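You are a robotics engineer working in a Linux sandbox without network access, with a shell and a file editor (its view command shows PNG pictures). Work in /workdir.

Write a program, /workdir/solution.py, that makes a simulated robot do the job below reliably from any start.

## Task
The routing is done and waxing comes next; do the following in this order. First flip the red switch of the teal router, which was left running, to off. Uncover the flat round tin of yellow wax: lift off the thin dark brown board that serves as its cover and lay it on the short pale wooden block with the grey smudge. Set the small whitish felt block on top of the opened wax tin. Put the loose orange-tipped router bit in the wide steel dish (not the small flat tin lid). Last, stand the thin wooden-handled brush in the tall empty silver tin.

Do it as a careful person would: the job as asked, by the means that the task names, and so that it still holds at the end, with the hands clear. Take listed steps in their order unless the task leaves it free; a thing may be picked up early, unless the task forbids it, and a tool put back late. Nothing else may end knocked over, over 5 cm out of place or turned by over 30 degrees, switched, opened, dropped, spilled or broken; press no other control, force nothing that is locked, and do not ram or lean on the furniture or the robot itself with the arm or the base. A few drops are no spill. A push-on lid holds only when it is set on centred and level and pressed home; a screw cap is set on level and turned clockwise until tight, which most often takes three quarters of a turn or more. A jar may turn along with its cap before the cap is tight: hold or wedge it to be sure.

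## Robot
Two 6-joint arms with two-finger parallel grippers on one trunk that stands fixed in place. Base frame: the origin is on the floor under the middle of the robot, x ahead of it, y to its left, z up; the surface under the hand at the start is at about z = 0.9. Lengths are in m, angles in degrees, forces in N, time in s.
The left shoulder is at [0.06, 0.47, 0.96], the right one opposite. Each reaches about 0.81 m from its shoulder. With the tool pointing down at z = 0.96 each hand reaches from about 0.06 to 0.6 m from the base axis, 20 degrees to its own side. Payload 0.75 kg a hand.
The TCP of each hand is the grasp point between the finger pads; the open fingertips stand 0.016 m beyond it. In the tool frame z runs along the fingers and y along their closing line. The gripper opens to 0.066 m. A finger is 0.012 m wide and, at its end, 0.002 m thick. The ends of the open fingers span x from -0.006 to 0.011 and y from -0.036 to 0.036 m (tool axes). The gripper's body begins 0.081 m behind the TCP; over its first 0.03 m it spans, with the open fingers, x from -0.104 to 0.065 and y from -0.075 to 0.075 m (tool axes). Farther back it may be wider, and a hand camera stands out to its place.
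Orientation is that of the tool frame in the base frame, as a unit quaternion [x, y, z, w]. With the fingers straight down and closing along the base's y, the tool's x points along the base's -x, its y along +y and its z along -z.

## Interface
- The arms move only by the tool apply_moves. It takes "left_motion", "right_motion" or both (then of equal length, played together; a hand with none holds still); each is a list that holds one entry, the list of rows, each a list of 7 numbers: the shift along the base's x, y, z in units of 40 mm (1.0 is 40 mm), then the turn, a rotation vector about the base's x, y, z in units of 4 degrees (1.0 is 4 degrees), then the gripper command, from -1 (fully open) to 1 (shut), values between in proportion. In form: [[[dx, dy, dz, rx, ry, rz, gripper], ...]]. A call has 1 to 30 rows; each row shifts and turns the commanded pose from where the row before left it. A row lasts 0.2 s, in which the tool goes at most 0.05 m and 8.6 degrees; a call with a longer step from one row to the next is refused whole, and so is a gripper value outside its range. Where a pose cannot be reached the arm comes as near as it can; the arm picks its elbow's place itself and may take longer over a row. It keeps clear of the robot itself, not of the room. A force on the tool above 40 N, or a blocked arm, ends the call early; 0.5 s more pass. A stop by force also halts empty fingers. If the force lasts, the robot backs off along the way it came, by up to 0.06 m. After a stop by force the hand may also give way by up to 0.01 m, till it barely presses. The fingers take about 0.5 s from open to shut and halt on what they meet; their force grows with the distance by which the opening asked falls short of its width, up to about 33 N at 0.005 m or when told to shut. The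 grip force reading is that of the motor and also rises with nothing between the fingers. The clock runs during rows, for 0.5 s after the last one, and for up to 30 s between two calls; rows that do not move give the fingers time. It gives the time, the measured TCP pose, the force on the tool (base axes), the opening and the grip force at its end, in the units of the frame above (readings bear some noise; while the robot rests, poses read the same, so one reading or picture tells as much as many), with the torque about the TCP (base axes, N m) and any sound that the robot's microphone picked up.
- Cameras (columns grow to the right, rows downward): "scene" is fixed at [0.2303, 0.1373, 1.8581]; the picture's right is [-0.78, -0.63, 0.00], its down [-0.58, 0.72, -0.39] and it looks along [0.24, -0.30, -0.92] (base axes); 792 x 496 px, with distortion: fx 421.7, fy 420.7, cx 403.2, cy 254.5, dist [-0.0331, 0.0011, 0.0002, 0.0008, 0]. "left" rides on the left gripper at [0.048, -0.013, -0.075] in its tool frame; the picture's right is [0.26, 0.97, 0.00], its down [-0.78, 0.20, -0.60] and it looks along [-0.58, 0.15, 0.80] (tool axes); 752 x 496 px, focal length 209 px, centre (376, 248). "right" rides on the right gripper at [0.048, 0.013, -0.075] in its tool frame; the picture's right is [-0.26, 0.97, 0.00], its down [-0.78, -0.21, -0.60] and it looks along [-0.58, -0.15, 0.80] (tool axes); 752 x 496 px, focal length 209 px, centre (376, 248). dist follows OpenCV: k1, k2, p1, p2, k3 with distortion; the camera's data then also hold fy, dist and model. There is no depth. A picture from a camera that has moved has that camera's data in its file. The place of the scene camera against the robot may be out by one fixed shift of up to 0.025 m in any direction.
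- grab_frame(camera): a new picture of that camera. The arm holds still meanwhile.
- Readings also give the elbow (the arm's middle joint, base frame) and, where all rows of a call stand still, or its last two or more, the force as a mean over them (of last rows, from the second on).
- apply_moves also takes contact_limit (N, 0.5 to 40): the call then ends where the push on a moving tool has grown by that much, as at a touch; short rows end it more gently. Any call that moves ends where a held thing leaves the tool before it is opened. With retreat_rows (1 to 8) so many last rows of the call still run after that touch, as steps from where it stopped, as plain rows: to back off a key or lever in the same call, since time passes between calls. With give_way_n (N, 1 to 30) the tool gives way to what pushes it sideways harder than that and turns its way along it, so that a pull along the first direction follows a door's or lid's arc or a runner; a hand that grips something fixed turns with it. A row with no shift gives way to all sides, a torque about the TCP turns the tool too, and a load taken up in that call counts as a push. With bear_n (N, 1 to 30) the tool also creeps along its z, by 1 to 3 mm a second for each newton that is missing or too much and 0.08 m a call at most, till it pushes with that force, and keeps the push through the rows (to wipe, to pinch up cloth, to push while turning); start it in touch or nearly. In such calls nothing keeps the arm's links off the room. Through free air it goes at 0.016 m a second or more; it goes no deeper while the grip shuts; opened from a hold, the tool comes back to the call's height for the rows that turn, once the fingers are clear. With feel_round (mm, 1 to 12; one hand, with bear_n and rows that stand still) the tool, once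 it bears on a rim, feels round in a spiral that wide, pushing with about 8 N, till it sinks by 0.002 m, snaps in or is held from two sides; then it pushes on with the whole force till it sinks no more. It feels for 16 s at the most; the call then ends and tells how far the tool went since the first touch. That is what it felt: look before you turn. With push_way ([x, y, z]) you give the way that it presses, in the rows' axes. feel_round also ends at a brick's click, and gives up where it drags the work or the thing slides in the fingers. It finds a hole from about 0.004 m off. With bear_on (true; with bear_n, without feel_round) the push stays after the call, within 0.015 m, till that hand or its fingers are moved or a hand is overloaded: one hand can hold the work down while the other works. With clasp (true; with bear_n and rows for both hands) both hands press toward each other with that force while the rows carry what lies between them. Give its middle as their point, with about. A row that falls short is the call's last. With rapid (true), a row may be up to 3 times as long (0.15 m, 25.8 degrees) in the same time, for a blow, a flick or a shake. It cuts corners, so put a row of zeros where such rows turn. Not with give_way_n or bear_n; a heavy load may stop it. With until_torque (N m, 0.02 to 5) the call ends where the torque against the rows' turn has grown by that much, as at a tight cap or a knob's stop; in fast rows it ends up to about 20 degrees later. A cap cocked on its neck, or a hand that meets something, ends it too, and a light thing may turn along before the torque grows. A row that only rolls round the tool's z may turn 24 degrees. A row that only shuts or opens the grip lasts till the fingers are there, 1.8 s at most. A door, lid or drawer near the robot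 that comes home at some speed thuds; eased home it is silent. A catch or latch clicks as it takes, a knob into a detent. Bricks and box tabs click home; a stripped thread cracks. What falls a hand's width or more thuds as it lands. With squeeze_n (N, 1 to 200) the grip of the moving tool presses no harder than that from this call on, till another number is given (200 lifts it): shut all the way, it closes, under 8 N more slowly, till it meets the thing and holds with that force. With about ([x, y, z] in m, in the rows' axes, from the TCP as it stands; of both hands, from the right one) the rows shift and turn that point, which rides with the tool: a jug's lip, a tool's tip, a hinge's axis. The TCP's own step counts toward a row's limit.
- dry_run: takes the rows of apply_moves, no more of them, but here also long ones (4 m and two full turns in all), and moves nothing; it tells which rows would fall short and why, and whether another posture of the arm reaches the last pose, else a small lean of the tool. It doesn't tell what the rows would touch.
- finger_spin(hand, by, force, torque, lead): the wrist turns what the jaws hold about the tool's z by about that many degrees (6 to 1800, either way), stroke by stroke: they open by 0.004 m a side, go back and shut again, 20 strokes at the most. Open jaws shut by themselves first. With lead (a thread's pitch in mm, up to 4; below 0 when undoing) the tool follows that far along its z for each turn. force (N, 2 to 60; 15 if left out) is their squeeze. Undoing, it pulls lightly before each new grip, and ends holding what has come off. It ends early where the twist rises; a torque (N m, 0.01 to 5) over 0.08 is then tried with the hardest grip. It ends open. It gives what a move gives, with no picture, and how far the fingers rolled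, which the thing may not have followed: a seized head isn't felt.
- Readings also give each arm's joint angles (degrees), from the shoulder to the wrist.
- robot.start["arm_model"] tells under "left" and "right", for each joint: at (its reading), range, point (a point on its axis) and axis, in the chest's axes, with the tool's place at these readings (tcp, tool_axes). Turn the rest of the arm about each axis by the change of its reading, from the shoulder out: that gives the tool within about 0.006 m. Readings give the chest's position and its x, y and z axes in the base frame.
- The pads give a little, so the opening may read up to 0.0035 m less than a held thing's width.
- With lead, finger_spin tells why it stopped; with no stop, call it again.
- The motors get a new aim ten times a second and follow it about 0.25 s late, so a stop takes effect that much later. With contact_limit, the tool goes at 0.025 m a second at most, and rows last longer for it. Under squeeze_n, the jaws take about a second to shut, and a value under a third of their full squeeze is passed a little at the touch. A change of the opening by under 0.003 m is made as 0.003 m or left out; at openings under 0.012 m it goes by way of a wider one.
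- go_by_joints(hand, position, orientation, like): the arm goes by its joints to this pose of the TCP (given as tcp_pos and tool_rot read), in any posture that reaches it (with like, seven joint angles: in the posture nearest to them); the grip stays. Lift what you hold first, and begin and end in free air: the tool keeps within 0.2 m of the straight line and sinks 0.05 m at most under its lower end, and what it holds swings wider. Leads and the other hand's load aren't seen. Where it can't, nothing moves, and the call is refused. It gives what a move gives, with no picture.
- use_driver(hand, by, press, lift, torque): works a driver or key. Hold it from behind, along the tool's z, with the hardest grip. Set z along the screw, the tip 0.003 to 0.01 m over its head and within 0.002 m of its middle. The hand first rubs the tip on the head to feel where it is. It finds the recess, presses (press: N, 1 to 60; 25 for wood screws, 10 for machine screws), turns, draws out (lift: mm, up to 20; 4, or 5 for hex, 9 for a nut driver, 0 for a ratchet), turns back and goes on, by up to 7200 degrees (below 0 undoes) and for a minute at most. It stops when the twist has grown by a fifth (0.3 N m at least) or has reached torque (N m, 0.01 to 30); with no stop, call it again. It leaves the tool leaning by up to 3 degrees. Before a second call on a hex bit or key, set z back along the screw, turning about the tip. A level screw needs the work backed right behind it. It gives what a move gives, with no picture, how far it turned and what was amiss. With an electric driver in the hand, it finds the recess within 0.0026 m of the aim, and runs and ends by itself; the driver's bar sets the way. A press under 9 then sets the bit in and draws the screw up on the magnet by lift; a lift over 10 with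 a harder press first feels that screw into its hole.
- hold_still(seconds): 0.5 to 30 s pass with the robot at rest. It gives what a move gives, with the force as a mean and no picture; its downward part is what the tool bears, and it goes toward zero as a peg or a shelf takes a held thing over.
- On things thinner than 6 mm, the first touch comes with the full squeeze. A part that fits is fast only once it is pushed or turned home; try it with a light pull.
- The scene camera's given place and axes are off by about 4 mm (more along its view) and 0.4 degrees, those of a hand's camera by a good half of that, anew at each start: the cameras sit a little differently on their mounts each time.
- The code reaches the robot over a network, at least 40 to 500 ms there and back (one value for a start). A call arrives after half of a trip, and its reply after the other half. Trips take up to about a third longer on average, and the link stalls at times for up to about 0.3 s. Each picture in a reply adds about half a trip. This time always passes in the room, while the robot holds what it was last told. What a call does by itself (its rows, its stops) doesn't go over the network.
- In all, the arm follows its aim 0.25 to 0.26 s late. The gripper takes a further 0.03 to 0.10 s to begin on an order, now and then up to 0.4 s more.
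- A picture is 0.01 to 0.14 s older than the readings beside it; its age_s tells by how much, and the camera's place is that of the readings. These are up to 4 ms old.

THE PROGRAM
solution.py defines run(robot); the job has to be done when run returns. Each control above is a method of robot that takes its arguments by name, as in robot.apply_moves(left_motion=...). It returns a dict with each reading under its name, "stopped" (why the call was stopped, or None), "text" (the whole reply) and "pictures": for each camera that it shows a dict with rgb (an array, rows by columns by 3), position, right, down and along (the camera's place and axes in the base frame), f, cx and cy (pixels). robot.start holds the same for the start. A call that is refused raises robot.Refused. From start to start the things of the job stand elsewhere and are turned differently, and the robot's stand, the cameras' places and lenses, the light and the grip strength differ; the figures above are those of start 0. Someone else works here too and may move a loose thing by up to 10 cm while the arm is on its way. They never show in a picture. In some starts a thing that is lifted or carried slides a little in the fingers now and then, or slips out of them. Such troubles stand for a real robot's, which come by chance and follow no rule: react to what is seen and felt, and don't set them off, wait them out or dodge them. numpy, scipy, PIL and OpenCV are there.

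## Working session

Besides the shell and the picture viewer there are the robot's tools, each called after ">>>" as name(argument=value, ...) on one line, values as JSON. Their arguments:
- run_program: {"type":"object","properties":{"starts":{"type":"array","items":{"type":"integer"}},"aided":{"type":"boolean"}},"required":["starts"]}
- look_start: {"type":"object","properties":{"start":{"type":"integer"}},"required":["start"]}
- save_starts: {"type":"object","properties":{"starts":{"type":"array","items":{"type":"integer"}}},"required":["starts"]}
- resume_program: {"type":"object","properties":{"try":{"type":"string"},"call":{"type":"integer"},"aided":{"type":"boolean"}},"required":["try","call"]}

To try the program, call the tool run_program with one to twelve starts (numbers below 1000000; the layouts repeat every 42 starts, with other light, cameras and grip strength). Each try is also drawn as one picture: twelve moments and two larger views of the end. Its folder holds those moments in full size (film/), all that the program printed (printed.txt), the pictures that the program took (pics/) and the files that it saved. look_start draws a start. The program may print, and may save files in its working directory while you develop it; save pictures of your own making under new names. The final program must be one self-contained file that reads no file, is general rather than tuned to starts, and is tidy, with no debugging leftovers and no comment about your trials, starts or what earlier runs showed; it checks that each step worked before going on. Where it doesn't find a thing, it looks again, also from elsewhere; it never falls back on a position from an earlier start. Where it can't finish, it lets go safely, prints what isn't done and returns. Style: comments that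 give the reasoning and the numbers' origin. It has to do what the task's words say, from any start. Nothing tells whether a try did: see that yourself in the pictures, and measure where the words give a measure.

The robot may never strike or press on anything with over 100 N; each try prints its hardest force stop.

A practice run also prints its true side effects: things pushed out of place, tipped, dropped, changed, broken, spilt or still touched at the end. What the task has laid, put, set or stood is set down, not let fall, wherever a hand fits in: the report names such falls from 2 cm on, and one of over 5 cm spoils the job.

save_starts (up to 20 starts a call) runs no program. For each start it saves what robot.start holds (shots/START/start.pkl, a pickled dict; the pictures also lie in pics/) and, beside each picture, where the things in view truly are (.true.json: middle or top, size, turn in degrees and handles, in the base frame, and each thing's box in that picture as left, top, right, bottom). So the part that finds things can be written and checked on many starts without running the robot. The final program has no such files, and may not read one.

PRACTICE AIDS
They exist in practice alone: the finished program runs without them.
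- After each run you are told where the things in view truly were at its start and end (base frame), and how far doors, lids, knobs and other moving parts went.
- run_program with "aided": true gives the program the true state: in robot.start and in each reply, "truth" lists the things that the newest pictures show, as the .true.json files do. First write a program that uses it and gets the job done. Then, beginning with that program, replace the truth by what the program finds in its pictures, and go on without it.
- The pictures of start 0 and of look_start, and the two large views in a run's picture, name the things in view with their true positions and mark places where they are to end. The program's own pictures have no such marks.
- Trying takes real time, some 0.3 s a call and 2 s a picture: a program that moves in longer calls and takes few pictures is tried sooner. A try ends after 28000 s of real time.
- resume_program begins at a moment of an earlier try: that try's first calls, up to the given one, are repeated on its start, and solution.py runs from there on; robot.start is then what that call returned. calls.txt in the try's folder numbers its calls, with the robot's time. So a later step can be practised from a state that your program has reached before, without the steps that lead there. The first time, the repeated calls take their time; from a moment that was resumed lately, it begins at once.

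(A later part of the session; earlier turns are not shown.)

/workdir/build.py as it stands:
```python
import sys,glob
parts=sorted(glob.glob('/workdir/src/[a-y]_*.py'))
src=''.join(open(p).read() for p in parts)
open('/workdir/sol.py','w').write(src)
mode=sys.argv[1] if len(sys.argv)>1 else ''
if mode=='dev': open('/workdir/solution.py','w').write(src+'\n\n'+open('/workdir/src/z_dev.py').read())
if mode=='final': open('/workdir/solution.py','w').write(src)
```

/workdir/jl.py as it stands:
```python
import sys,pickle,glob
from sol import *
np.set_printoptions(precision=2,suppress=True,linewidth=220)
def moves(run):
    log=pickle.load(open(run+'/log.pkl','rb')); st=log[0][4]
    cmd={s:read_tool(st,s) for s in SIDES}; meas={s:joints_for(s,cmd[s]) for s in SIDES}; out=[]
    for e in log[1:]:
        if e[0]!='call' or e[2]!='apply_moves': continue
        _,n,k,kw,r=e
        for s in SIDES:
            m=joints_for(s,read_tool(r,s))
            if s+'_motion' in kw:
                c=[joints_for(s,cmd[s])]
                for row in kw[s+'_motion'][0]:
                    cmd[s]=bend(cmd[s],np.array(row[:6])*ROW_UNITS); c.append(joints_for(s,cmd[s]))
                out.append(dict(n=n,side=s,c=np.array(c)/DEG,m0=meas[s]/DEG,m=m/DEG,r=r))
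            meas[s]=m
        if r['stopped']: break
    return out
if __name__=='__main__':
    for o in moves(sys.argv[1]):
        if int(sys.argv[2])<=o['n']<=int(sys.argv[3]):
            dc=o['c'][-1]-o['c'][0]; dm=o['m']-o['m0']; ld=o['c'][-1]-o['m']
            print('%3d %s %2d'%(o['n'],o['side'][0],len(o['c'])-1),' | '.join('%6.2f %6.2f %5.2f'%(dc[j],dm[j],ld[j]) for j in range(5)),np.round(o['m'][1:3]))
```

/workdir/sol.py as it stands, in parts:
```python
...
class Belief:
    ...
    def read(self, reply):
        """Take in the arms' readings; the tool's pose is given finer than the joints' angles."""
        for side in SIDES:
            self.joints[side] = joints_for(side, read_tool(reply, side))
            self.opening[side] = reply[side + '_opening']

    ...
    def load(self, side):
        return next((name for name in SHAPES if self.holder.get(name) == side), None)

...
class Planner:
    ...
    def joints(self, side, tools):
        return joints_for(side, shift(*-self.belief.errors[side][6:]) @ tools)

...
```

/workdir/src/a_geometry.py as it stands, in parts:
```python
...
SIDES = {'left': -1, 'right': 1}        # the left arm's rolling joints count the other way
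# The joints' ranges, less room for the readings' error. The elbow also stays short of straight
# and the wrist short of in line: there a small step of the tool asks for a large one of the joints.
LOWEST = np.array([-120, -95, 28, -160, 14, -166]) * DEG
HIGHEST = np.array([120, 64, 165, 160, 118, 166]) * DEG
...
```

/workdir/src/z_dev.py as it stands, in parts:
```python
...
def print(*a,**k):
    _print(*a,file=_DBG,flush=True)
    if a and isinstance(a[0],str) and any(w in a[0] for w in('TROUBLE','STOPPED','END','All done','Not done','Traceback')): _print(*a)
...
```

```bash
cd /workdir && export OMP_NUM_THREADS=1 && python3 - <<'E'
import re
p='src/a_geometry.py'; s=open(p).read()
s=s.replace("""# The joints' ranges, less room for the readings' error. The elbow also stays short of straight
# and the wrist short of in line: there a small step of the tool asks for a large one of the joints.
LOWEST = np.array([-120, -95, 28,""","""# The joints' ranges, less room for the readings' error. The wrist also stays short of in line, where
# a small step of the tool asks for a large one of the joints. And the elbow stays well bent: friction
# reads as up to 22 N over the sine of its bend, which stops the arm (40 N) in free air at 44 degrees.
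LOWEST = np.array([-120, -95, 47,""")
open(p,'w').write(s)
E
python3 build.py; (python3 tplan.py "range(0,20)" > v/p1.txt 2>&1 &  python3 tplan.py "range(20,40)" > v/p2.txt 2>&1; wait); cat v/p1.txt v/p2.txt | cut -c1-170
```

```text
0 felt  pick NOWHERE 1.9s DRAG left   2.7 az    0 tilt  45 [-130.    0.    0.] 1.3s
0 felt  pick left   1.8 az  -92 tilt  12 wax tin 0.3s gap 15 | leave left   0.0 az  -75 tilt   8 wax tin
2 felt  pick left   3.8 az  -65 tilt  32 wax tin 0.6s gap 10 | leave left   0.0 az  -45 tilt  32 wax tin
3 felt  pick left   8.9 az  -72 tilt  33 wax tin 3.2s gap 9 | leave left   0.0 az  -45 tilt  30 wax tin
4 felt  pick left   4.5 az  -67 tilt  33 wax tin 1.7s gap 9 | leave left   0.0 az  -30 tilt  32 wax tin
13 bit   pick right  7.0 az    6 tilt  72 dish 0.3s gap 4 | leave right  0.3 az   18 tilt  18 dish
15 felt  pick left   3.6 az  -84 tilt  48 wax tin 0.6s gap 14 | leave left   0.1 az -120 tilt  48 wax tin
17 felt  pick left   7.3 az   -5 tilt  41 wax tin 1.9s gap 9 | leave left   0.0 az  -45 tilt  40 wax tin
18 brush pick right  0.7 az   28 tilt  24 bench 0.7s gap 18 | leave right  0.3 az  120 tilt  24 bench
18 brush pick right  0.5 az  -60 tilt  16 tall tin 0.1s gap 20 | leave right  0.4 az    5 tilt  74 tall tin
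19 brush pick left   0.5 az -110 tilt  16 bench 0.6s gap 20 | leave left   0.4 az   90 tilt  16 bench
19 brush pick right  1.3 az   90 tilt  40 tall tin 0.1s gap 14 | leave right  0.2 az   38 tilt  59 tall tin
21 brush pick left   0.7 az  -69 tilt  16 bench 0.7s gap 20 | leave left   0.5 az  -60 tilt  16 bench
21 brush pick right  0.6 az  119 tilt   0 tall tin 0.1s gap 24 | leave right  0.6 az  -20 tilt  81 tall tin
22 felt  pick right 12.1 az   36 tilt  49 wax tin 2.8s DRAG left   1.1 az  -40 tilt  30 [-126.   34.    0.] 0.2s
22 felt  pick left   0.3 az -124 tilt   8 wax tin 0.3s gap 16 | leave left   0.0 az  -75 tilt   8 wax tin
23 brush pick left   1.3 az  -28 tilt  24 bench 0.5s gap 17 | leave left   0.5 az  -90 tilt  24 bench
23 brush pick right  0.8 az   90 tilt  24 tall tin 0.1s gap 17 | leave right  0.4 az    8 tilt  66 tall tin
26 felt  pick left   9.0 az  -67 tilt  41 wax tin 4.1s gap 3 | leave left   0.1 az  -60 tilt  40 wax tin
28 felt  pick left   4.1 az   -0 tilt  33 wax tin 0.9s gap 16 | leave left   0.0 az  -15 tilt  31 wax tin
30 felt  pick left  10.6 az  -90 tilt  41 wax tin 2.0s DRAG left   1.2 az  -20 tilt  30 [-130.    0.    0.] 0.1s
30 felt  pick left   0.3 az -103 tilt   8 wax tin 0.2s gap 16 | leave left   0.0 az   -0 tilt   8 wax tin
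30 brush pick left   0.9 az    5 tilt  24 bench 0.4s gap 17 | leave left   0.3 az  -90 tilt  24 bench
30 brush pick right  0.8 az   90 tilt  24 tall tin 0.1s gap 17 | leave right  0.5 az   51 tilt  75 tall tin
31 felt  pick left   3.7 az  -23 tilt  24 wax tin 0.8s gap 14 | leave left   0.0 az  -15 tilt  24 wax tin
32 board pick left   3.9 az  -90 tilt  32 block 0.4s gap 11 | leave left   1.8 az  -12 tilt  32 block
34 felt  pick left   7.0 az  -20 tilt  40 wax tin 2.6s gap 6 | leave left   0.1 az -120 tilt  40 wax tin
36 felt  pick left   6.7 az   12 tilt  26 wax tin 2.3s gap 16 | leave left   0.0 az  -45 tilt  22 wax tin
38 felt  pick right  3.7 az   55 tilt  33 bench 2.1s gap 12 | leave right  0.1 az   90 tilt  32 bench
38 felt  pick left   0.3 az  -90 tilt   8 wax tin 0.2s gap 16 | leave left   0.0 az    0 tilt   8 wax tin
```

```bash
cd /workdir && cat > tr.py <<'E'
import sys,pickle
import numpy as np
L=[x for x in pickle.load(open(sys.argv[1]+'/log.pkl','rb')) if x[0]=='call']
last={}
for _,n,k,kw,r in L:
    for x in r.get('truth',[]):
        c=np.array(x['centre']) if 'centre' in x else None
        if c is None: continue
        if x['name'] in last and np.abs(c-last[x['name']][0]).max()>.0012 and (len(sys.argv)<3 or any(a in x['name'] for a in sys.argv[2:])): print(last[x['name']][1],'->',n,k,x['name'],last[x['name']][0],c,x.get('turn'))
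        last[x['name']]=(c,n)
E
python3 tr.py runs/009_start18 tin maple dish; python3 tr.py runs/009_start4 tin maple dish;  cut -c1-200 runs/009_start18/dbg.txt | sed -n 18,200p
```

```text
34 -> 35 apply_moves open wax tin [0.46  0.19  0.915] [0.466 0.185 0.915] None
45 -> 46 apply_moves maple offcut [0.681 0.239 0.91 ] [0.683 0.241 0.91 ] None
71 -> 72 apply_moves open wax tin [0.466 0.185 0.915] [0.468 0.188 0.915] None
31 -> 32 apply_moves open wax tin [0.51  0.24  0.915] [0.507 0.239 0.915] None
53 -> 54 apply_moves open wax tin [0.506 0.238 0.915] [0.508 0.233 0.915] None
 18   reach x3 miss 1.8 [ 0.4 -0.6  1.3] F [13.1, 27.2, 2.4]
 19   reach x1 miss 12.7 [-0.8 -1.  11.6] F [8.0, 21.2, 5.7]
   TEXT 21 ['heard: click']
 24   reach x1 miss 5.0 [ 3.2  1.8 -2.5] F [10.2, 23.1, 0.9]
 26 t59 look right 0.3s  router 0.59/0.9 mv1 e[0 1 0] 
 26   route right gap 18 0.2s
 29 t72 look scene 0.6s  board 0.87/1.0 mv0 e[0 3 0] 
 29 pick board left cost 1.6 az -90 tilt 24 q [ 24  19  89  24  64 -76] into block leg [ 0  0 62] 0.1s
 29   route left gap 40 0.1s
 31 t78 look left 0.3s  board 0.86/1.0 mv1 e[0 3 0] 
 31 pick board left cost 1.6 az -90 tilt 24 q [ 24  19  89  24  64 -76] into block leg [ 0  0 62] 0.1s
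 32   reach x1 miss 1.7 [0.2 0.3 1.4] F [2.0, 0.9, 6.1]
 33 t80 look left 0.3s  board 0.85/1.0 mv1 e[0 4 1] 
 34   reach x1 miss 1.1 [0.2 0.8 0.1] F [4.1, 0.3, 10.9]
 35   shut 49.0
 36   reach x1 miss 2.6 [-0.  -0.5 -2.1] F [4.6, -1.8, -8.6]
 37   reach x1 miss 1.1 [-0.4 -0.5  0.6] F [1.3, -2.5, -8.2]
 38 t88 look left 0.3s  board 0.78/0.9 mv4 e[0 4 1] 
 38 leave  left cost 0.8 az -32 tilt 24 q [ 18  47  43   6  66 -16] into block leg [-17  11  58] 0.0s
 38   route left gap 29 0.2s
 40 t92 look left 0.2s  board 0.75/0.9 mv2 e[2 3 2] block 0.85/0.7 mv2 e[3 3 0] 
 40 leave  left cost 0.9 az -32 tilt 24 q [ 18  47  43   6  66 -16] into block leg [-18  11  58] 0.0s
 40   route left gap 26 0.2s
 42 t94 look left 0.2s  board 0.74/0.9 mv2 e[2 3 3] block 0.59/0.3 mv0 e[3 3 1] 
 42 leave  left cost 0.9 az -31 tilt 24 q [ 19  47  43   5  66 -16] into block leg [-18  11  58] 0.0s
 42   reach x0 miss 2.1 [ 1.3 -0.4  0.9] F 
 43   reach x1 miss 2.7 [-0.9  2.   0.7] F [-18.0, 7.1, -1.0]
 45   reach x2 miss 5.5 [1.4 0.9 4.6] F [-10.0, 6.0, 6.0]
 47   reach x1 miss 13.6 [ -2.   -0.1 -12.2] F [26.8, -10.7, 2.2]
 48 t104 look left 0.2s  board 0.94/1.0 mv3 e[1 1 1] 
 48   route left gap 40 0.1s
 50 t108 look scene 1.2s  felt 0.59/1.0 mv2 e[1 2 0] 
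 50 pick felt left cost 2.8 az -35 tilt 26 q [32 30 77  1 48 19] into wax tin leg [ 0  0 62] 0.5s
 50   route left gap 34 0.1s
 52 t115 look left 0.2s  felt 0.74/1.0 mv1 e[ 1  2 -1] 
 52 pick felt left cost 3.0 az -35 tilt 26 q [32 30 77  1 48 19] into wax tin leg [ 0  0 62] 0.3s
 54   reach x2 miss 3.9 [-0.3 -0.1 -3.4] F [-15.8, 10.5, -2.7]
 55 t118 look left 0.5s  felt 0.62/0.9 mv1 e[ 1  2 -1] 
 58   reach x3 miss 3.9 [ 0.8 -1.2  3. ] F [-1.0, -1.6, 14.1]
 59   shut 46.1
 60   reach x1 miss 9.4 [-1.9  0.2 -8.4] F [1.8, -0.6, -8.9]
 61   reach x1 miss 1.3 [-0.8 -0.3 -0.6] F [2.5, -0.6, -8.7]
 62 t128 look left 0.2s  felt 0.64/1.0 mv4 e[2 2 0] 
 62 leave  left cost 0.0 az -39 tilt 24 q [35 12 98  2 46 -2] into wax tin leg [ 0  0 62] 0.0s
 62   route left gap 27 0.1s
 64 t131 look left 0.3s  wax tin 0.79/0.9 mv3 e[ 0  3 -1] felt 0.64/1.0 mv5 e[2 1 0] 
 64 leave  left cost 0.2 az -44 tilt 25 q [33 12 98  6 45 -5] into wax tin leg [ 0  0 62] 0.0s
 64   route left gap 40 0.1s
 66 t132 look left 0.6s  wax tin 0.81/0.8 mv0 e[ 0  3 -1] felt 0.63/1.0 mv3 e[3 2 0] 
 66 leave  left cost 0.1 az -49 tilt 25 q [32 13 98  9 46 -7] into wax tin leg [ 0  0 62] 0.0s
 67   reach x1 miss 1.4 [0.  0.  0.9] F [10.7, -10.2, -1.4]
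 69   reach x2 miss 1.8 [ 0.6  0.4 -1.5] F [1.1, 0.3, 5.7]
 71   reach x2 miss 4.3 [-0.4 -1.8  3.3] F [-11.4, 5.5, 5.4]
 73   reach x1 miss 6.2 [ 1.   2.1 -5.1] F [1.6, -2.0, -8.5]
 74 t145 look left 0.3s  felt 0.72/1.0 mv5 e[ 2  2 -2] 
 74   route left gap 40 0.1s
 76 t149 look scene 0.9s  bit 0.58/1.0 mv1 e[ 0 -2  0] 
 76 pick bit right cost 1.0 az 61 tilt 40 q [ 38   9 108  31  29 134] into dish leg [ 0  0 62] 0.6s
 76   route right gap 40 0.1s
 78 t156 look right 0.2s  bit 0.68/1.0 mv3 e[-2  0  0] 
 78 pick bit right cost 1.2 az 62 tilt 40 q [ 39   8 108  31  29 134] into dish leg [ 0  0 62] 0.2s
 81   reach x2 miss 2.1 [-1.3  0.2 -1. ] F [-9.8, -10.7, -2.0]
 82 t160 look right 0.2s  bit 0.67/1.0 mv4 e[-2  0 -1] 
 83   reach x1 miss 1.8 [-0.7  0.8  0.8] F [-12.9, -8.2, -1.9]
 84   shut 16.1
 85   reach x1 miss 0.6 [-0.1  0.4 -0.1] F [-3.0, 0.0, -10.6]
 86   reach x1 miss 1.6 [ 1.1 -0.2 -0.6] F [-1.9, -1.4, -10.2]
 87 t167 look right 0.2s  bit 0.67/0.6 mv3 e[-3  0 -3] 
 87 leave  right cost 1.8 az 135 tilt 30 q [   6   20   91   23   89 -133] into dish leg [ 0  0 62] 0.0s
 87   route right gap 40 0.1s
 90 t177 look right 0.4s  dish 0.67/0.8 mv5 e[-8  0  1] bit 0.36/0.5 mv4 e[-7  3  0] 
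 90 leave  right cost 2.0 az 134 tilt 29 q [   7   19   93   23   87 -133] into dish leg [ 0  0 62] 0.0s
 90   route right gap 40 0.1s
 92 t179 look right 0.3s  dish 0.63/0.8 mv0 e[-7  0  1] bit 0.36/0.6 mv3 e[-5  3  0] 
 92 leave  right cost 1.9 az 134 tilt 30 q [   7   19   92   23   88 -133] into dish leg [ 0  0 62] 0.0s
 92   reach x0 miss 3.3 [ 0.3 -0.2  2.2] F 
 93   reach x1 miss 2.0 [ 0.7 -1.1 -1.1] F [4.5, 1.7, 6.1]
 94   reach x1 miss 3.1 [ 0.1 -0.3  2.7] F [5.6, -0.1, 8.8]
 96   reach x1 miss 2.9 [-0.1  0.7 -2.4] F [-20.4, 0.0, -6.4]
 98 t188 look right 0.9s  bit 0.42/0.9 mv6 e[-3 -1 -4] 
 98   route right gap 39 0.1s
100 t196 look scene 1.6s  brush 0.80/1.0 mv1 e[-2  1  0] 
100 pick brush right cost 4.9 az 28 tilt 16 q [58 49 41 -8 77 31] into tall tin leg [-12  -6  60] 0.6s
100 pick brush right cost 0.4 az 28 tilt 24 q [ 60  42  56 -14  62  36] into bench leg [ 0  0 62] 0.1s
100   route right gap 30 0.2s
102 t204 look right 0.2s  brush 0.76/0.8 mv1 e[-2  1  0] 
102 pick brush right cost 5.4 az 28 tilt 16 q [58 49 41 -8 76 31] into tall tin leg [-12  -6  60] 0.3s
102 pick brush right cost 0.5 az 28 tilt 24 q [ 60  42  56 -14  62  36] into bench leg [ 0  0 62] 0.2s
104   reach x1 miss 16.6 [ -2.   -0.5 -15.4] F [-11.4, -20.4, -4.2]
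105 t208 look right 0.1s  brush 0.76/0.8 mv1 e[-2  0  0] 
108   reach x3 miss 2.4 [-0.1 -0.9  2. ] F [12.9, 23.8, -1.6]
109   shut 12.7
110   reach x1 miss 2.6 [ 0.3 -0.4 -2.3] F [-14.2, -25.1, -4.7]
111   reach x1 miss 1.1 [-0.7  0.6 -0.1] F [-14.4, -28.8, -8.7]
112 t217 look right 0.6s  brush 0.48/0.4 mv5 e[-4  0  0] 
112 leave  NOWHERE 0.0s
112 leave  right cost 0.3 az 119 tilt 25 q [ 39  17  97  28  63 -94] into bench leg [ 0  0 62] 0.0s
112   route right gap 27 0.2s
114 t222 look right 0.4s  brush 0.59/0.4 mv1 e[-2  0  3] 
114 leave  NOWHERE 0.0s
114 leave  right cost 0.3 az 118 tilt 25 q [ 39  17  97  27  63 -93] into bench leg [ 0  0 62] 0.0s
115   reach x1 miss 3.6 [ 1.2 -0.8 -2.9] F [-1.1, -1.0, 4.7]
116   reach x1 miss 2.2 [ 1.2  1.7 -0.3] F [3.7, 1.5, 6.3]
118   reach x2 miss 4.1 [-0.3  0.2  3.6] F [-0.9, -3.0, 10.8]
120   reach x1 miss 7.3 [-4.2 -2.5 -3.9] F [-2.5, -0.4, -10.1]
122 t233 look right 0.2s  brush 0.75/0.8 mv5 e[-1 -1  3] 
122   route right gap 40 0.1s
124 t240 look scene 1.7s  brush 0.77/1.0 mv4 e[-4  1  3] 
124 pick brush right cost 0.5 az -62 tilt 26 q [ 61  30  77 -21  88 -56] into tall tin leg [ 0  0 62] 0.1s
124   route right gap 40 0.1s
126 t248 look right 0.2s  brush 0.88/0.9 mv2 e[-3  1  3] 
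126 pick brush right cost 0.6 az -65 tilt 26 q [ 61  31  75 -21  90 -56] into tall tin leg [ 0  0 62] 0.1s
128   reach x1 miss 1.7 [ 0.9  0.6 -0.9] F [2.0, 5.5, 5.9]
129 t251 look right 0.2s  brush 0.84/0.8 mv1 e[-2  1  3] 
130   reach x1 miss 1.1 [ 0.6 -0.1  0.1] F [3.2, 8.0, 5.2]
131   shut 12.7
132   reach x1 miss 1.9 [ 0.4 -0.9  1.3] F [-0.5, -2.9, -9.7]
133   reach x1 miss 1.7 [-0.6  0.3  1.3] F [-0.8, -2.9, -9.4]
134 t258 look right 0.2s  brush 0.93/0.5 mv3 e[-4  1  4] 
134 leave  right cost 0.2 az 4 tilt 66 q [ 32  36  64 -58  29  66] into tall tin leg [  0   0 110] 0.0s
134   route right gap 26 0.1s
136 t264 look right 0.6s  tall tin 0.41/0.7 mv5 e[ 1 -5  0] brush? 0.23/0.5 mv5 e[-9 -3  1] 
136 leave  right cost 0.4 az 4 tilt 66 q [ 31  37  63 -57  29  65] into tall tin leg [  0   0 110] 0.0s
136   route right gap 21 0.1s
138 t268 look right 0.4s  tall tin? 0.00/0.0 mv0 e[ 1 -5  0] brush? 0.13/0.5 mv3 e[-9 -4  1] 
138 leave  right cost 0.4 az 5 tilt 68 q [ 31  36  65 -63  28  71] into tall tin leg [  0   0 110] 0.0s
139   reach x1 miss 2.5 [-0.6 -1.3  1.5] F [24.7, 16.6, 5.9]
140   reach x1 miss 1.8 [0.1 0.8 0.6] F [4.1, 3.5, 6.0]
141   reach x1 miss 3.7 [-0.8  1.1  3.1] F [-2.2, -1.9, 5.5]
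143   reach x1 miss 3.1 [ 1.  -2.4  1.5] F [18.3, 11.6, -0.6]
145 t280 look right 0.1s  brush? 0.12/0.6 mv0 e[21 -3 12] 
145   route right gap 40 0.1s
147 t286 look scene 3.5s  brush 0.46/1.0 mv116 e[-1 -1  4] 
148 t286 look scene 3.5s  board 0.89/1.0 mv0 e[1 2 1] 
149 t286 look scene 3.6s  felt 0.66/1.0 mv0 e[ 1  3 -2] 
150 t286 look scene 3.8s  bit 0.52/0.9 mv2 e[-4 -2 -6] 
151 t286 look scene 3.6s  brush 0.46/1.0 mv1 e[-1 -1  4] 
All done.
END sim 286 real 369 cpu 56
```

```bash
cd /workdir && export OMP_NUM_THREADS=1 && cat rv2.py && python3 jl.py runs/009_start18 100 111 && python3 rv2.py 009.18:134,136,138,145
```

```text
"""rv2.py run n1,n2,.. [redo] [crop name] : draw belief after those looks"""
import sys,pickle,glob,json,time
from sol import *
from PIL import Image
np.set_printoptions(precision=2,suppress=True,linewidth=220)
TN={'router':'plunge router','board':'walnut scrap','wax tin':'open wax tin','block':'maple offcut','dish':'steel parts dish','tall tin':'brush tin','bit':'widest router bit','brush':'glue brush','felt':'hard felt block'}
def rundir(r): return r if '/' in r else glob.glob('runs/%03d_start%s'%(int(r.split('.')[0]),r.split('.')[1]))[0]
class Run:
    def __init__(s,r):
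        s.dir=rundir(r); s.log=pickle.load(open(s.dir+'/log.pkl','rb'))
        s.calls={e[1]:e for e in s.log if e[0]=='call'}; s.obs={e[1]:e for e in s.log if e[0]=='obs'}
        s.files=dict(zip([n for n,e in s.calls.items() if e[2]=='grab_frame'],[f for f in sorted(glob.glob(s.dir+'/pics/*.png'),key=lambda f:int(f.split('/')[-1].split('_')[0])) if '/000_' not in f]))
    def pic(s,n):
        (c,p),=s.calls[n][4]['pictures'].items(); p=dict(p); p['rgb']=np.array(Image.open(s.files[n]).convert('RGB')); return p
    def truth(s,n): return {x['name']:x for x in s.calls[n][4].get('truth',[])}
    def belief(s,n,after=True):
        B=Belief(s.calls[0][4]); d=copy.deepcopy(s.obs[n][7 if after else 3]); off=d.pop('off'); B.__dict__.update(d)
        if d.get('used'): B.shapes['felt']=USED_FELT
        if off: B.shapes['router'][-1]=PADDLE_OFF
        return B
    def view(s,n,redo=False):
        _,_,cam,_,wanted,ev,seen,_=s.obs[n]; p=s.pic(n); B=s.belief(n,not redo)
        if redo: v,seen=B.observe(cam,p,wanted,ev)
        else: c=cam if cam=='scene' else cam+' camera'; v=View(p,c,B.where(c),B.blockers(c))
        return B,v,p,seen
def draw(B,view,pic,seen=(),sc=1,gain=1):
    im=cv2.resize(np.ascontiguousarray(np.clip(255*(pic['rgb'][:,:,::-1]/255.)**(1/gain),0,255).astype(np.uint8)),None,fx=sc,fy=sc,interpolation=cv2.INTER_CUBIC)
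    for n in B.things():
        P,T,sh=view.outline(n,B.shapes[n],B.where(n))
        col=(0,0,255) if n in B.missing else (0,255,0) if n in seen else (0,255,255)
        for q in view.pixels(place(B.where(n),P))*sc: cv2.circle(im,(int(q[0]),int(q[1])),1 if sc>1 else 0,col,-1)
    return im
if __name__=='__main__':
    ims=[]; redo='redo' in sys.argv; crop=sys.argv[sys.argv.index('crop')+1] if 'crop' in sys.argv else None
    for a in sys.argv[1].split('+'):
        r,ns=a.split(':'); R=Run(r)
        for n in map(int,ns.split(',')):
            B,v,p,seen=R.view(n,redo); sc=2 if crop else 1; im=draw(B,v,p,seen,sc,1.3)
            if crop:
                pt=place(B.where('router'),np.array([[-.045,0,.135]])) if crop=='switch' else B.where(crop)[None,:3,3]
                c=np.clip(v.pixels(pt)[0]*sc,200,v.size*sc-200).astype(int); im=im[c[1]-200:c[1]+200,c[0]-200:c[0]+200].copy()
            else: im=cv2.resize(im,(640,int(640*im.shape[0]/im.shape[1])),interpolation=cv2.INTER_AREA); im=cv2.copyMakeBorder(im,0,423-im.shape[0],0,0,0)
            cv2.putText(im,f'{r}:{n}',(4,16),0,.55,(255,255,255),1); ims.append(im)
    nc=min(len(ims),3 if crop else 2)
    while len(ims)%nc: ims.append(ims[0]*0)
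    cv2.imwrite('v/a.png',np.vstack([np.hstack(ims[i:i+nc]) for i in range(0,len(ims),nc)]))
101 r 25  94.82  96.26  0.45 |  52.96  52.01 -0.57 | -26.15 -23.44 -0.93 | -12.50 -12.94 -1.00 | -41.54 -42.34  0.14 [34. 57.]
103 r  2   0.00   0.05  0.40 |   0.00   0.02 -0.59 |   0.00   0.02 -0.94 |   0.00  -0.15 -0.86 |   0.00  -0.08  0.22 [34. 57.]
104 r  5  -1.03  -0.73  0.11 |   7.20   5.27  1.34 |   0.13   2.04 -2.85 |  -0.81  -0.81 -0.86 |  -4.19  -5.40  1.43 [39. 60.]
106 r  5  -0.80  -0.79  0.10 |   2.37   2.60  1.11 |  -2.51  -2.79 -2.56 |  -0.18  -0.12 -0.92 |  -1.94  -1.33  0.82 [42. 57.]
107 r  3  -0.02  -0.05  0.13 |  -2.58   0.10 -1.56 |   1.67   0.39 -1.28 |   0.07  -0.04 -0.81 |  -0.46  -0.50  0.85 [42. 57.]
108 r  3   0.06  -0.03  0.21 |  -0.30  -0.65 -1.22 |   0.39   0.86 -1.75 |   0.24   0.08 -0.65 |   0.46  -0.14  1.46 [41. 58.]
109 r  2   0.00   0.03  0.19 |   0.00  -0.05 -1.17 |   0.00  -0.01 -1.74 |   0.00  -0.02 -0.63 |   0.00   0.49  0.97 [41. 58.]
110 r  4   0.06  -0.05  0.29 |   2.72  -0.05  1.60 |  -3.05  -1.30 -3.50 |   0.29   0.25 -0.58 |   1.81   0.86  1.92 [41. 57.]
111 r  5   0.19   0.16  0.32 |   0.13   0.17  1.55 | -10.28 -10.39 -3.39 |   0.84   0.87 -0.62 |  10.08  10.42  1.58 [41. 46.]
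```

```bash
cd /workdir && export OMP_NUM_THREADS=1 && python3 jl.py runs/009_start18 76 144 | grep " r "; python3 - <<'E'
from jl import *
for o in moves('runs/009_start18'):
    if o['n'] in (101,104): print(o['n']); print(o['c']); print(o['m']); print(o['r']['text'][:900])
E
```

```text
 77 r 20  67.46  69.32  0.11 |  19.17  17.86  0.53 |  29.81  29.66  1.41 |  34.11  29.52  3.24 | -75.16 -73.82 -1.86 [ -1. 111.]
 79 r  2   0.00   0.25 -0.14 |   0.00   0.01  0.52 |   0.00   0.28  1.13 |   0.00  -0.38  3.62 |   0.00  -0.62 -1.24 [ -1. 111.]
 80 r  5   2.80   2.64  0.02 |   4.90   4.53  0.89 |  -1.15   0.26 -0.28 |   0.72   0.61  3.73 |  -5.34  -5.06 -1.52 [  3. 112.]
 81 r  3   0.16   0.28 -0.10 |   0.29   0.19  0.99 |  -0.53  -0.11 -0.70 |  -0.76  -0.22  3.19 |  -0.33  -0.70 -1.15 [  4. 112.]
 83 r  8  -0.58  -0.20 -0.48 |   5.89   5.75  1.14 |  -3.37  -3.14 -0.92 |   5.87   5.40  3.66 |   0.82   0.06 -0.39 [  9. 108.]
 84 r  2   0.00   0.01 -0.49 |   0.00   0.08  1.06 |   0.00  -0.10 -0.82 |   0.00  -0.15  3.82 |   0.00  -0.08 -0.30 [  9. 108.]
 85 r  4  -0.16  -0.15 -0.50 |  -3.11  -1.00 -1.06 |  -0.83  -0.88 -0.77 |  -1.77  -1.10  3.15 |   1.58   1.58 -0.31 [  8. 107.]
 86 r  5  -0.00  -0.12 -0.38 |  -3.39  -2.95 -1.50 |  -5.73  -6.27 -0.22 |  -6.95  -6.35  2.55 |   7.64   8.24 -0.90 [  6. 101.]
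 88 r 20 -14.41 -15.20  0.41 |   7.77   5.28  0.99 | -12.62 -11.52 -1.32 |  -5.34  -1.98 -0.81 |  32.80  31.88  0.02 [11. 90.]
 89 r 20 -15.84 -15.48  0.06 |   3.78   5.52 -0.75 |  -9.20 -11.44  0.92 |  -0.77  -1.92  0.35 |  29.29  31.36 -2.05 [16. 78.]
 91 r  4   0.71   0.39  0.38 |  -2.48  -0.62 -2.61 |   8.44   7.45  1.91 |  -0.30  -0.32  0.37 |  -8.67  -8.05 -2.67 [16. 86.]
 93 r 10  -0.48  -0.26  0.15 |   5.70   3.28 -0.18 |   5.54   6.04  1.41 |   0.80   0.37  0.79 |  -7.16  -7.32 -2.52 [19. 92.]
 94 r  4   0.38  -0.03  0.57 |   0.68   0.35  0.14 |   1.55   1.55  1.40 |   0.05   0.34  0.50 |  -2.33  -2.09 -2.76 [19. 93.]
 95 r  2   0.00   0.09  0.48 |   0.00   0.12  0.02 |   0.00   0.26  1.14 |   0.00   0.08  0.42 |   0.00  -0.26 -2.50 [19. 93.]
 96 r  7  -3.75  -3.31  0.04 |   0.61   1.31 -0.68 | -13.87 -13.56  0.83 |  -1.21  -1.05  0.27 |  13.14  12.85 -2.21 [21. 80.]
 97 r  2   0.00  -0.06  0.11 |   0.00   0.14 -0.82 |   0.00  -0.24  1.07 |   0.00   0.03  0.24 |   0.00   0.07 -2.28 [21. 80.]
 99 r 28 -36.47 -38.25  1.89 | -39.83 -39.13 -1.52 |   1.92   1.21  1.78 | -24.51 -22.83 -1.44 |  13.11  11.49 -0.67 [-18.  81.]
101 r 25  94.82  96.26  0.45 |  52.96  52.01 -0.57 | -26.15 -23.44 -0.93 | -12.50 -12.94 -1.00 | -41.54 -42.34  0.14 [34. 57.]
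103 r  2   0.00   0.05  0.40 |   0.00   0.02 -0.59 |   0.00   0.02 -0.94 |   0.00  -0.15 -0.86 |   0.00  -0.08  0.22 [34. 57.]
104 r  5  -1.03  -0.73  0.11 |   7.20   5.27  1.34 |   0.13   2.04 -2.85 |  -0.81  -0.81 -0.86 |  -4.19  -5.40  1.43 [39. 60.]
106 r  5  -0.80  -0.79  0.10 |   2.37   2.60  1.11 |  -2.51  -2.79 -2.56 |  -0.18  -0.12 -0.92 |  -1.94  -1.33  0.82 [42. 57.]
107 r  3  -0.02  -0.05  0.13 |  -2.58   0.10 -1.56 |   1.67   0.39 -1.28 |   0.07  -0.04 -0.81 |  -0.46  -0.50  0.85 [42. 57.]
108 r  3   0.06  -0.03  0.21 |  -0.30  -0.65 -1.22 |   0.39   0.86 -1.75 |   0.24   0.08 -0.65 |   0.46  -0.14  1.46 [41. 58.]
109 r  2   0.00   0.03  0.19 |   0.00  -0.05 -1.17 |   0.00  -0.01 -1.74 |   0.00  -0.02 -0.63 |   0.00   0.49  0.97 [41. 58.]
110 r  4   0.06  -0.05  0.29 |   2.72  -0.05  1.60 |  -3.05  -1.30 -3.50 |   0.29   0.25 -0.58 |   1.81   0.86  1.92 [41. 57.]
111 r  5   0.19   0.16  0.32 |   0.13   0.17  1.55 | -10.28 -10.39 -3.39 |   0.84   0.87 -0.62 |  10.08  10.42  1.58 [41. 46.]
113 r 17 -21.21 -21.29  0.40 | -31.52 -28.10 -1.86 |  49.80  45.39  1.02 |  39.84  39.39 -0.17 |  -4.74  -0.92 -2.25 [13. 92.]
115 r  3   0.71   0.35  0.76 |   2.45   0.62 -0.03 |   0.08   0.23  0.88 |  -1.17  -0.72 -0.62 |  -0.20  -0.01 -2.43 [14. 92.]
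116 r  9   0.31   0.40  0.67 |   2.67   2.81 -0.17 |   5.53   5.32  1.09 |   1.55   1.16 -0.23 |  -7.88  -7.97 -2.35 [17. 97.]
117 r  4  -0.27  -0.15  0.55 |   0.82   0.33  0.32 |   1.63   1.69  1.02 |   0.61   0.82 -0.44 |  -2.01  -1.84 -2.52 [17. 99.]
118 r  3   0.18  -0.06  0.79 |   0.46  -0.01  0.79 |  -0.19   0.08  0.75 |  -0.51   0.20 -1.15 |  -0.17  -0.08 -2.61 [17. 99.]
119 r  2   0.00   0.01  0.79 |   0.00   0.21  0.58 |   0.00  -0.12  0.88 |   0.00  -0.35 -0.80 |   0.00  -0.41 -2.20 [17. 99.]
120 r  6  -4.11  -3.73  0.41 |  -7.58  -5.05 -1.95 |  -5.55  -4.84  0.17 |  -2.00  -2.41 -0.38 |  11.32  11.37 -2.26 [12. 94.]
121 r  2   0.00  -0.04  0.45 |   0.00  -0.05 -1.90 |   0.00  -0.08  0.25 |   0.00  -0.11 -0.28 |   0.00   0.03 -2.28 [12. 94.]
123 r 26 -68.81 -69.46  1.10 | -30.59 -30.90 -1.60 | -11.02 -11.81  1.05 | -26.41 -25.48 -1.21 |  39.11  37.59 -0.76 [-19.  82.]
125 r 26  97.61  98.39  0.31 |  51.68  50.07  0.02 | -18.75 -17.90  0.20 | -20.35 -20.29 -1.26 | -11.03  -9.91 -1.88 [31. 64.]
127 r  2   0.00   0.02  0.29 |   0.00  -0.01  0.02 |   0.00  -0.03  0.22 |   0.00  -0.01 -1.25 |   0.00  -0.11 -1.77 [31. 64.]
128 r  5  -2.20  -2.01  0.11 |   0.63   0.60  0.05 |   6.94   6.41  0.76 |   0.37   0.05 -0.93 |  -5.53  -5.86 -1.44 [32. 71.]
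130 r  7  -1.41  -1.41  0.10 |  -0.18  -0.14  0.01 |   5.01   5.37  0.39 |  -0.10  -0.04 -1.00 |  -4.56  -4.93 -1.08 [32. 76.]
131 r  2   0.00  -0.10  0.20 |   0.00   0.09 -0.08 |   0.00  -0.12  0.51 |   0.00   0.08 -1.08 |   0.00   0.12 -1.19 [32. 76.]
132 r  4   0.39   0.17  0.41 |  -2.69  -0.54 -2.23 |  -2.08  -1.53 -0.03 |  -0.31  -0.35 -1.03 |   2.49   2.49 -1.19 [31. 74.]
133 r  5   0.02   0.04  0.39 |  -2.05  -1.87 -2.41 |  -6.10  -6.66  0.52 |  -0.05   0.00 -1.08 |   7.39   7.82 -1.62 [29. 68.]
135 r 28 -13.09 -13.06  0.36 |   0.34  -2.90  0.83 |  -8.73  -6.46 -1.75 | -32.38 -32.69 -0.77 | -47.05 -49.55  0.89 [26. 61.]
137 r  8 -16.66 -16.69  0.39 |  10.27  10.43  0.67 | -18.31 -18.02 -2.04 |  17.46  17.74 -1.05 |  -7.59  -7.56  0.85 [37. 43.]
139 r  5   0.36   0.11  0.63 |  -4.38  -1.90 -1.81 |   5.02   3.72 -0.75 |  -3.69  -3.13 -1.60 |  -3.29  -2.91  0.48 [35. 47.]
140 r 18   0.01   0.06  0.58 |   2.84   0.16  0.87 |  18.29  19.11 -1.57 | -19.77 -22.46  1.09 | -12.12 -13.20  1.56 [35. 66.]
141 r  5  -0.14   0.04  0.41 |   0.70   0.50  1.08 |   1.06   0.76 -1.27 |  -1.24  -0.24  0.09 |  -0.37  -0.17  1.36 [36. 67.]
142 r  2   0.00  -0.05  0.46 |   0.00   0.19  0.89 |   0.00   0.03 -1.30 |   0.00   0.37 -0.28 |   0.00  -0.14  1.49 [36. 67.]
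143 r  7   3.69   3.25  0.90 | -15.34 -13.21 -1.24 |  16.99  16.56 -0.86 |  -7.68  -7.26 -0.70 |   2.01   1.47  2.04 [23. 83.]
144 r  2   0.00   0.05  0.86 |   0.00  -0.04 -1.20 |   0.00   0.12 -0.99 |   0.00  -0.25 -0.45 |   0.00   0.11  1.92 [23. 83.]
101
[[-31.94 -19.72  82.67  -5.22 108.6   -3.36]
 [-30.32 -17.18  81.33  -5.39 107.67  -2.81]
 [-25.81 -14.54  79.71  -5.97 106.01  -0.99]
 [-20.07 -11.18  77.63  -6.71 103.91   1.34]
 [-14.59  -7.99  75.64  -7.42 101.92   3.57]
 [ -9.34  -4.94  73.72  -8.09 100.03   5.71]
 [ -4.3   -2.01  71.86  -8.74  98.24   7.76]
 [  0.55   0.79  70.07  -9.36  96.52   9.74]
 [  5.23   3.5   68.34  -9.96  94.87  11.65]
 [  9.76   6.11  66.66 -10.54  93.29  13.49]
 [ 14.15   8.64  65.02 -11.1   91.76  15.27]
 [ 18.42  11.09  63.43 -11.64  90.28  17.01]
 [ 22.58  13.48  61.87 -12.17  88.84  18.69]
 [ 26.65  15.8   60.35 -12.68  87.44  20.33]
 [ 30.62  18.07  58.87 -13.18  86.08  21.94]
 [ 34.5   20.29  57.41 -13.67  84.75  23.5 ]
 [ 38.3   22.46  55.99 -14.14  83.45  25.03]
 [ 42.02  24.57  54.6  -14.6   82.17  26.53]
 [ 45.68  26.65  53.23 -15.06  80.92  27.99]
 [ 49.28  28.7   51.89 -15.5   79.69  29.43]
 [ 52.82  30.7   50.57 -15.93  78.48  30.85]
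 [ 56.3   32.67  49.28 -16.36  77.29  32.24]
 [ 59.73  34.61  48.01 -16.77  76.12  33.6 ]
 [ 62.88  36.34  47.46 -17.19  74.49  35.  ]
 [ 62.88  33.36  54.52 -17.59  68.88  36.46]
 [ 62.88  33.24  56.52 -17.72  67.06  36.93]]
[ 62.43  33.8   57.45 -16.72  66.93  35.99]
t: 204.4
left_tcp_pos: [0.2557, 0.6187, 1.2135]
left_tool_rot: [-0.29, 0.955, 0.053, 0.039]
left_contact_force: [1.4, 1.2, 1.4]
left_wrist_torque: [0.0, -0.04, 0.0]
left_opening: 0.066
left_grip_force: 0.1
left_joint angles: [-33.6, -18.0, 0.0, 78.5, -4.8, 113.5, -2.2]
left_elbow: [0.03, 0.45, 1.264]
right_tcp_pos: [0.3803, 0.0292, 0.9919]
right_tool_rot: [-0.252, 0.939, 0.049, 0.23]
right_contact_force: [11.3, 21.9, 6.0]
right_wrist_torque: [-0.34, 0.26, -0.11]
right_opening: 0.066
right_grip_force: 0.1
right_joint angles: [62.4, 33.9, 0.0, 57.3, -16.7, 67.0, 35.9]
right_elbow: [0.1601, -0.2781, 1.1759]
right joints allow a turn about the tool's z of: [130.0, -210.0]
chest position: [0.0, 0.0001, 0.96]
chest axes: [[1.0, 0.0, 0.0], [0.0, 1.0, 0.0], [0.0, 0.0, 1.0]]
104
[[ 62.88  33.24  56.52 -17.72  67.06  36.93]
 [ 62.67  36.22  56.28 -17.75  66.83  36.92]
 [ 62.4   37.29  56.55 -17.96  65.67  37.09]
 [ 62.13  38.81  56.71 -18.25  64.22  37.3 ]
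 [ 61.92  40.02  56.68 -18.46  63.21  37.45]
 [ 61.86  40.44  56.65 -18.53  62.88  37.5 ]]
[ 61.75  39.1   59.5  -17.67  61.45  36.92]
t: 208.3
left_tcp_pos: [0.2556, 0.6186, 1.2136]
left_tool_rot: [-0.29, 0.955, 0.053, 0.039]
left_contact_force: [1.8, 0.5, 1.5]
left_wrist_torque: [-0.01, -0.01, 0.03]
left_opening: 0.066
left_grip_force: 0.1
left_joint angles: [-33.6, -18.1, 0.0, 78.5, -4.8, 113.5, -2.2]
left_elbow: [0.03, 0.45, 1.264]
right_tcp_pos: [0.3916, 0.0346, 0.9308]
right_tool_rot: [-0.257, 0.94, 0.035, 0.222]
right_contact_force: [-11.4, -20.4, -4.2]
right_wrist_torque: [0.37, -0.1, 0.07]
right_opening: 0.042
right_grip_force: 0.1
right_joint angles: [61.8, 39.1, 0.0, 59.4, -17.7, 61.5, 36.9]
right_elbow: [0.171, -0.2629, 1.1551]
right joints allow a turn about the tool's z of: [130.0, -210.0]
chest position: [0.0, 0.0001, 0.96]
chest axes: [[1.0, 0.0, 0.0], [0.0, 1.0, 0.0], [0.0, 0.0, 1.0]]
```

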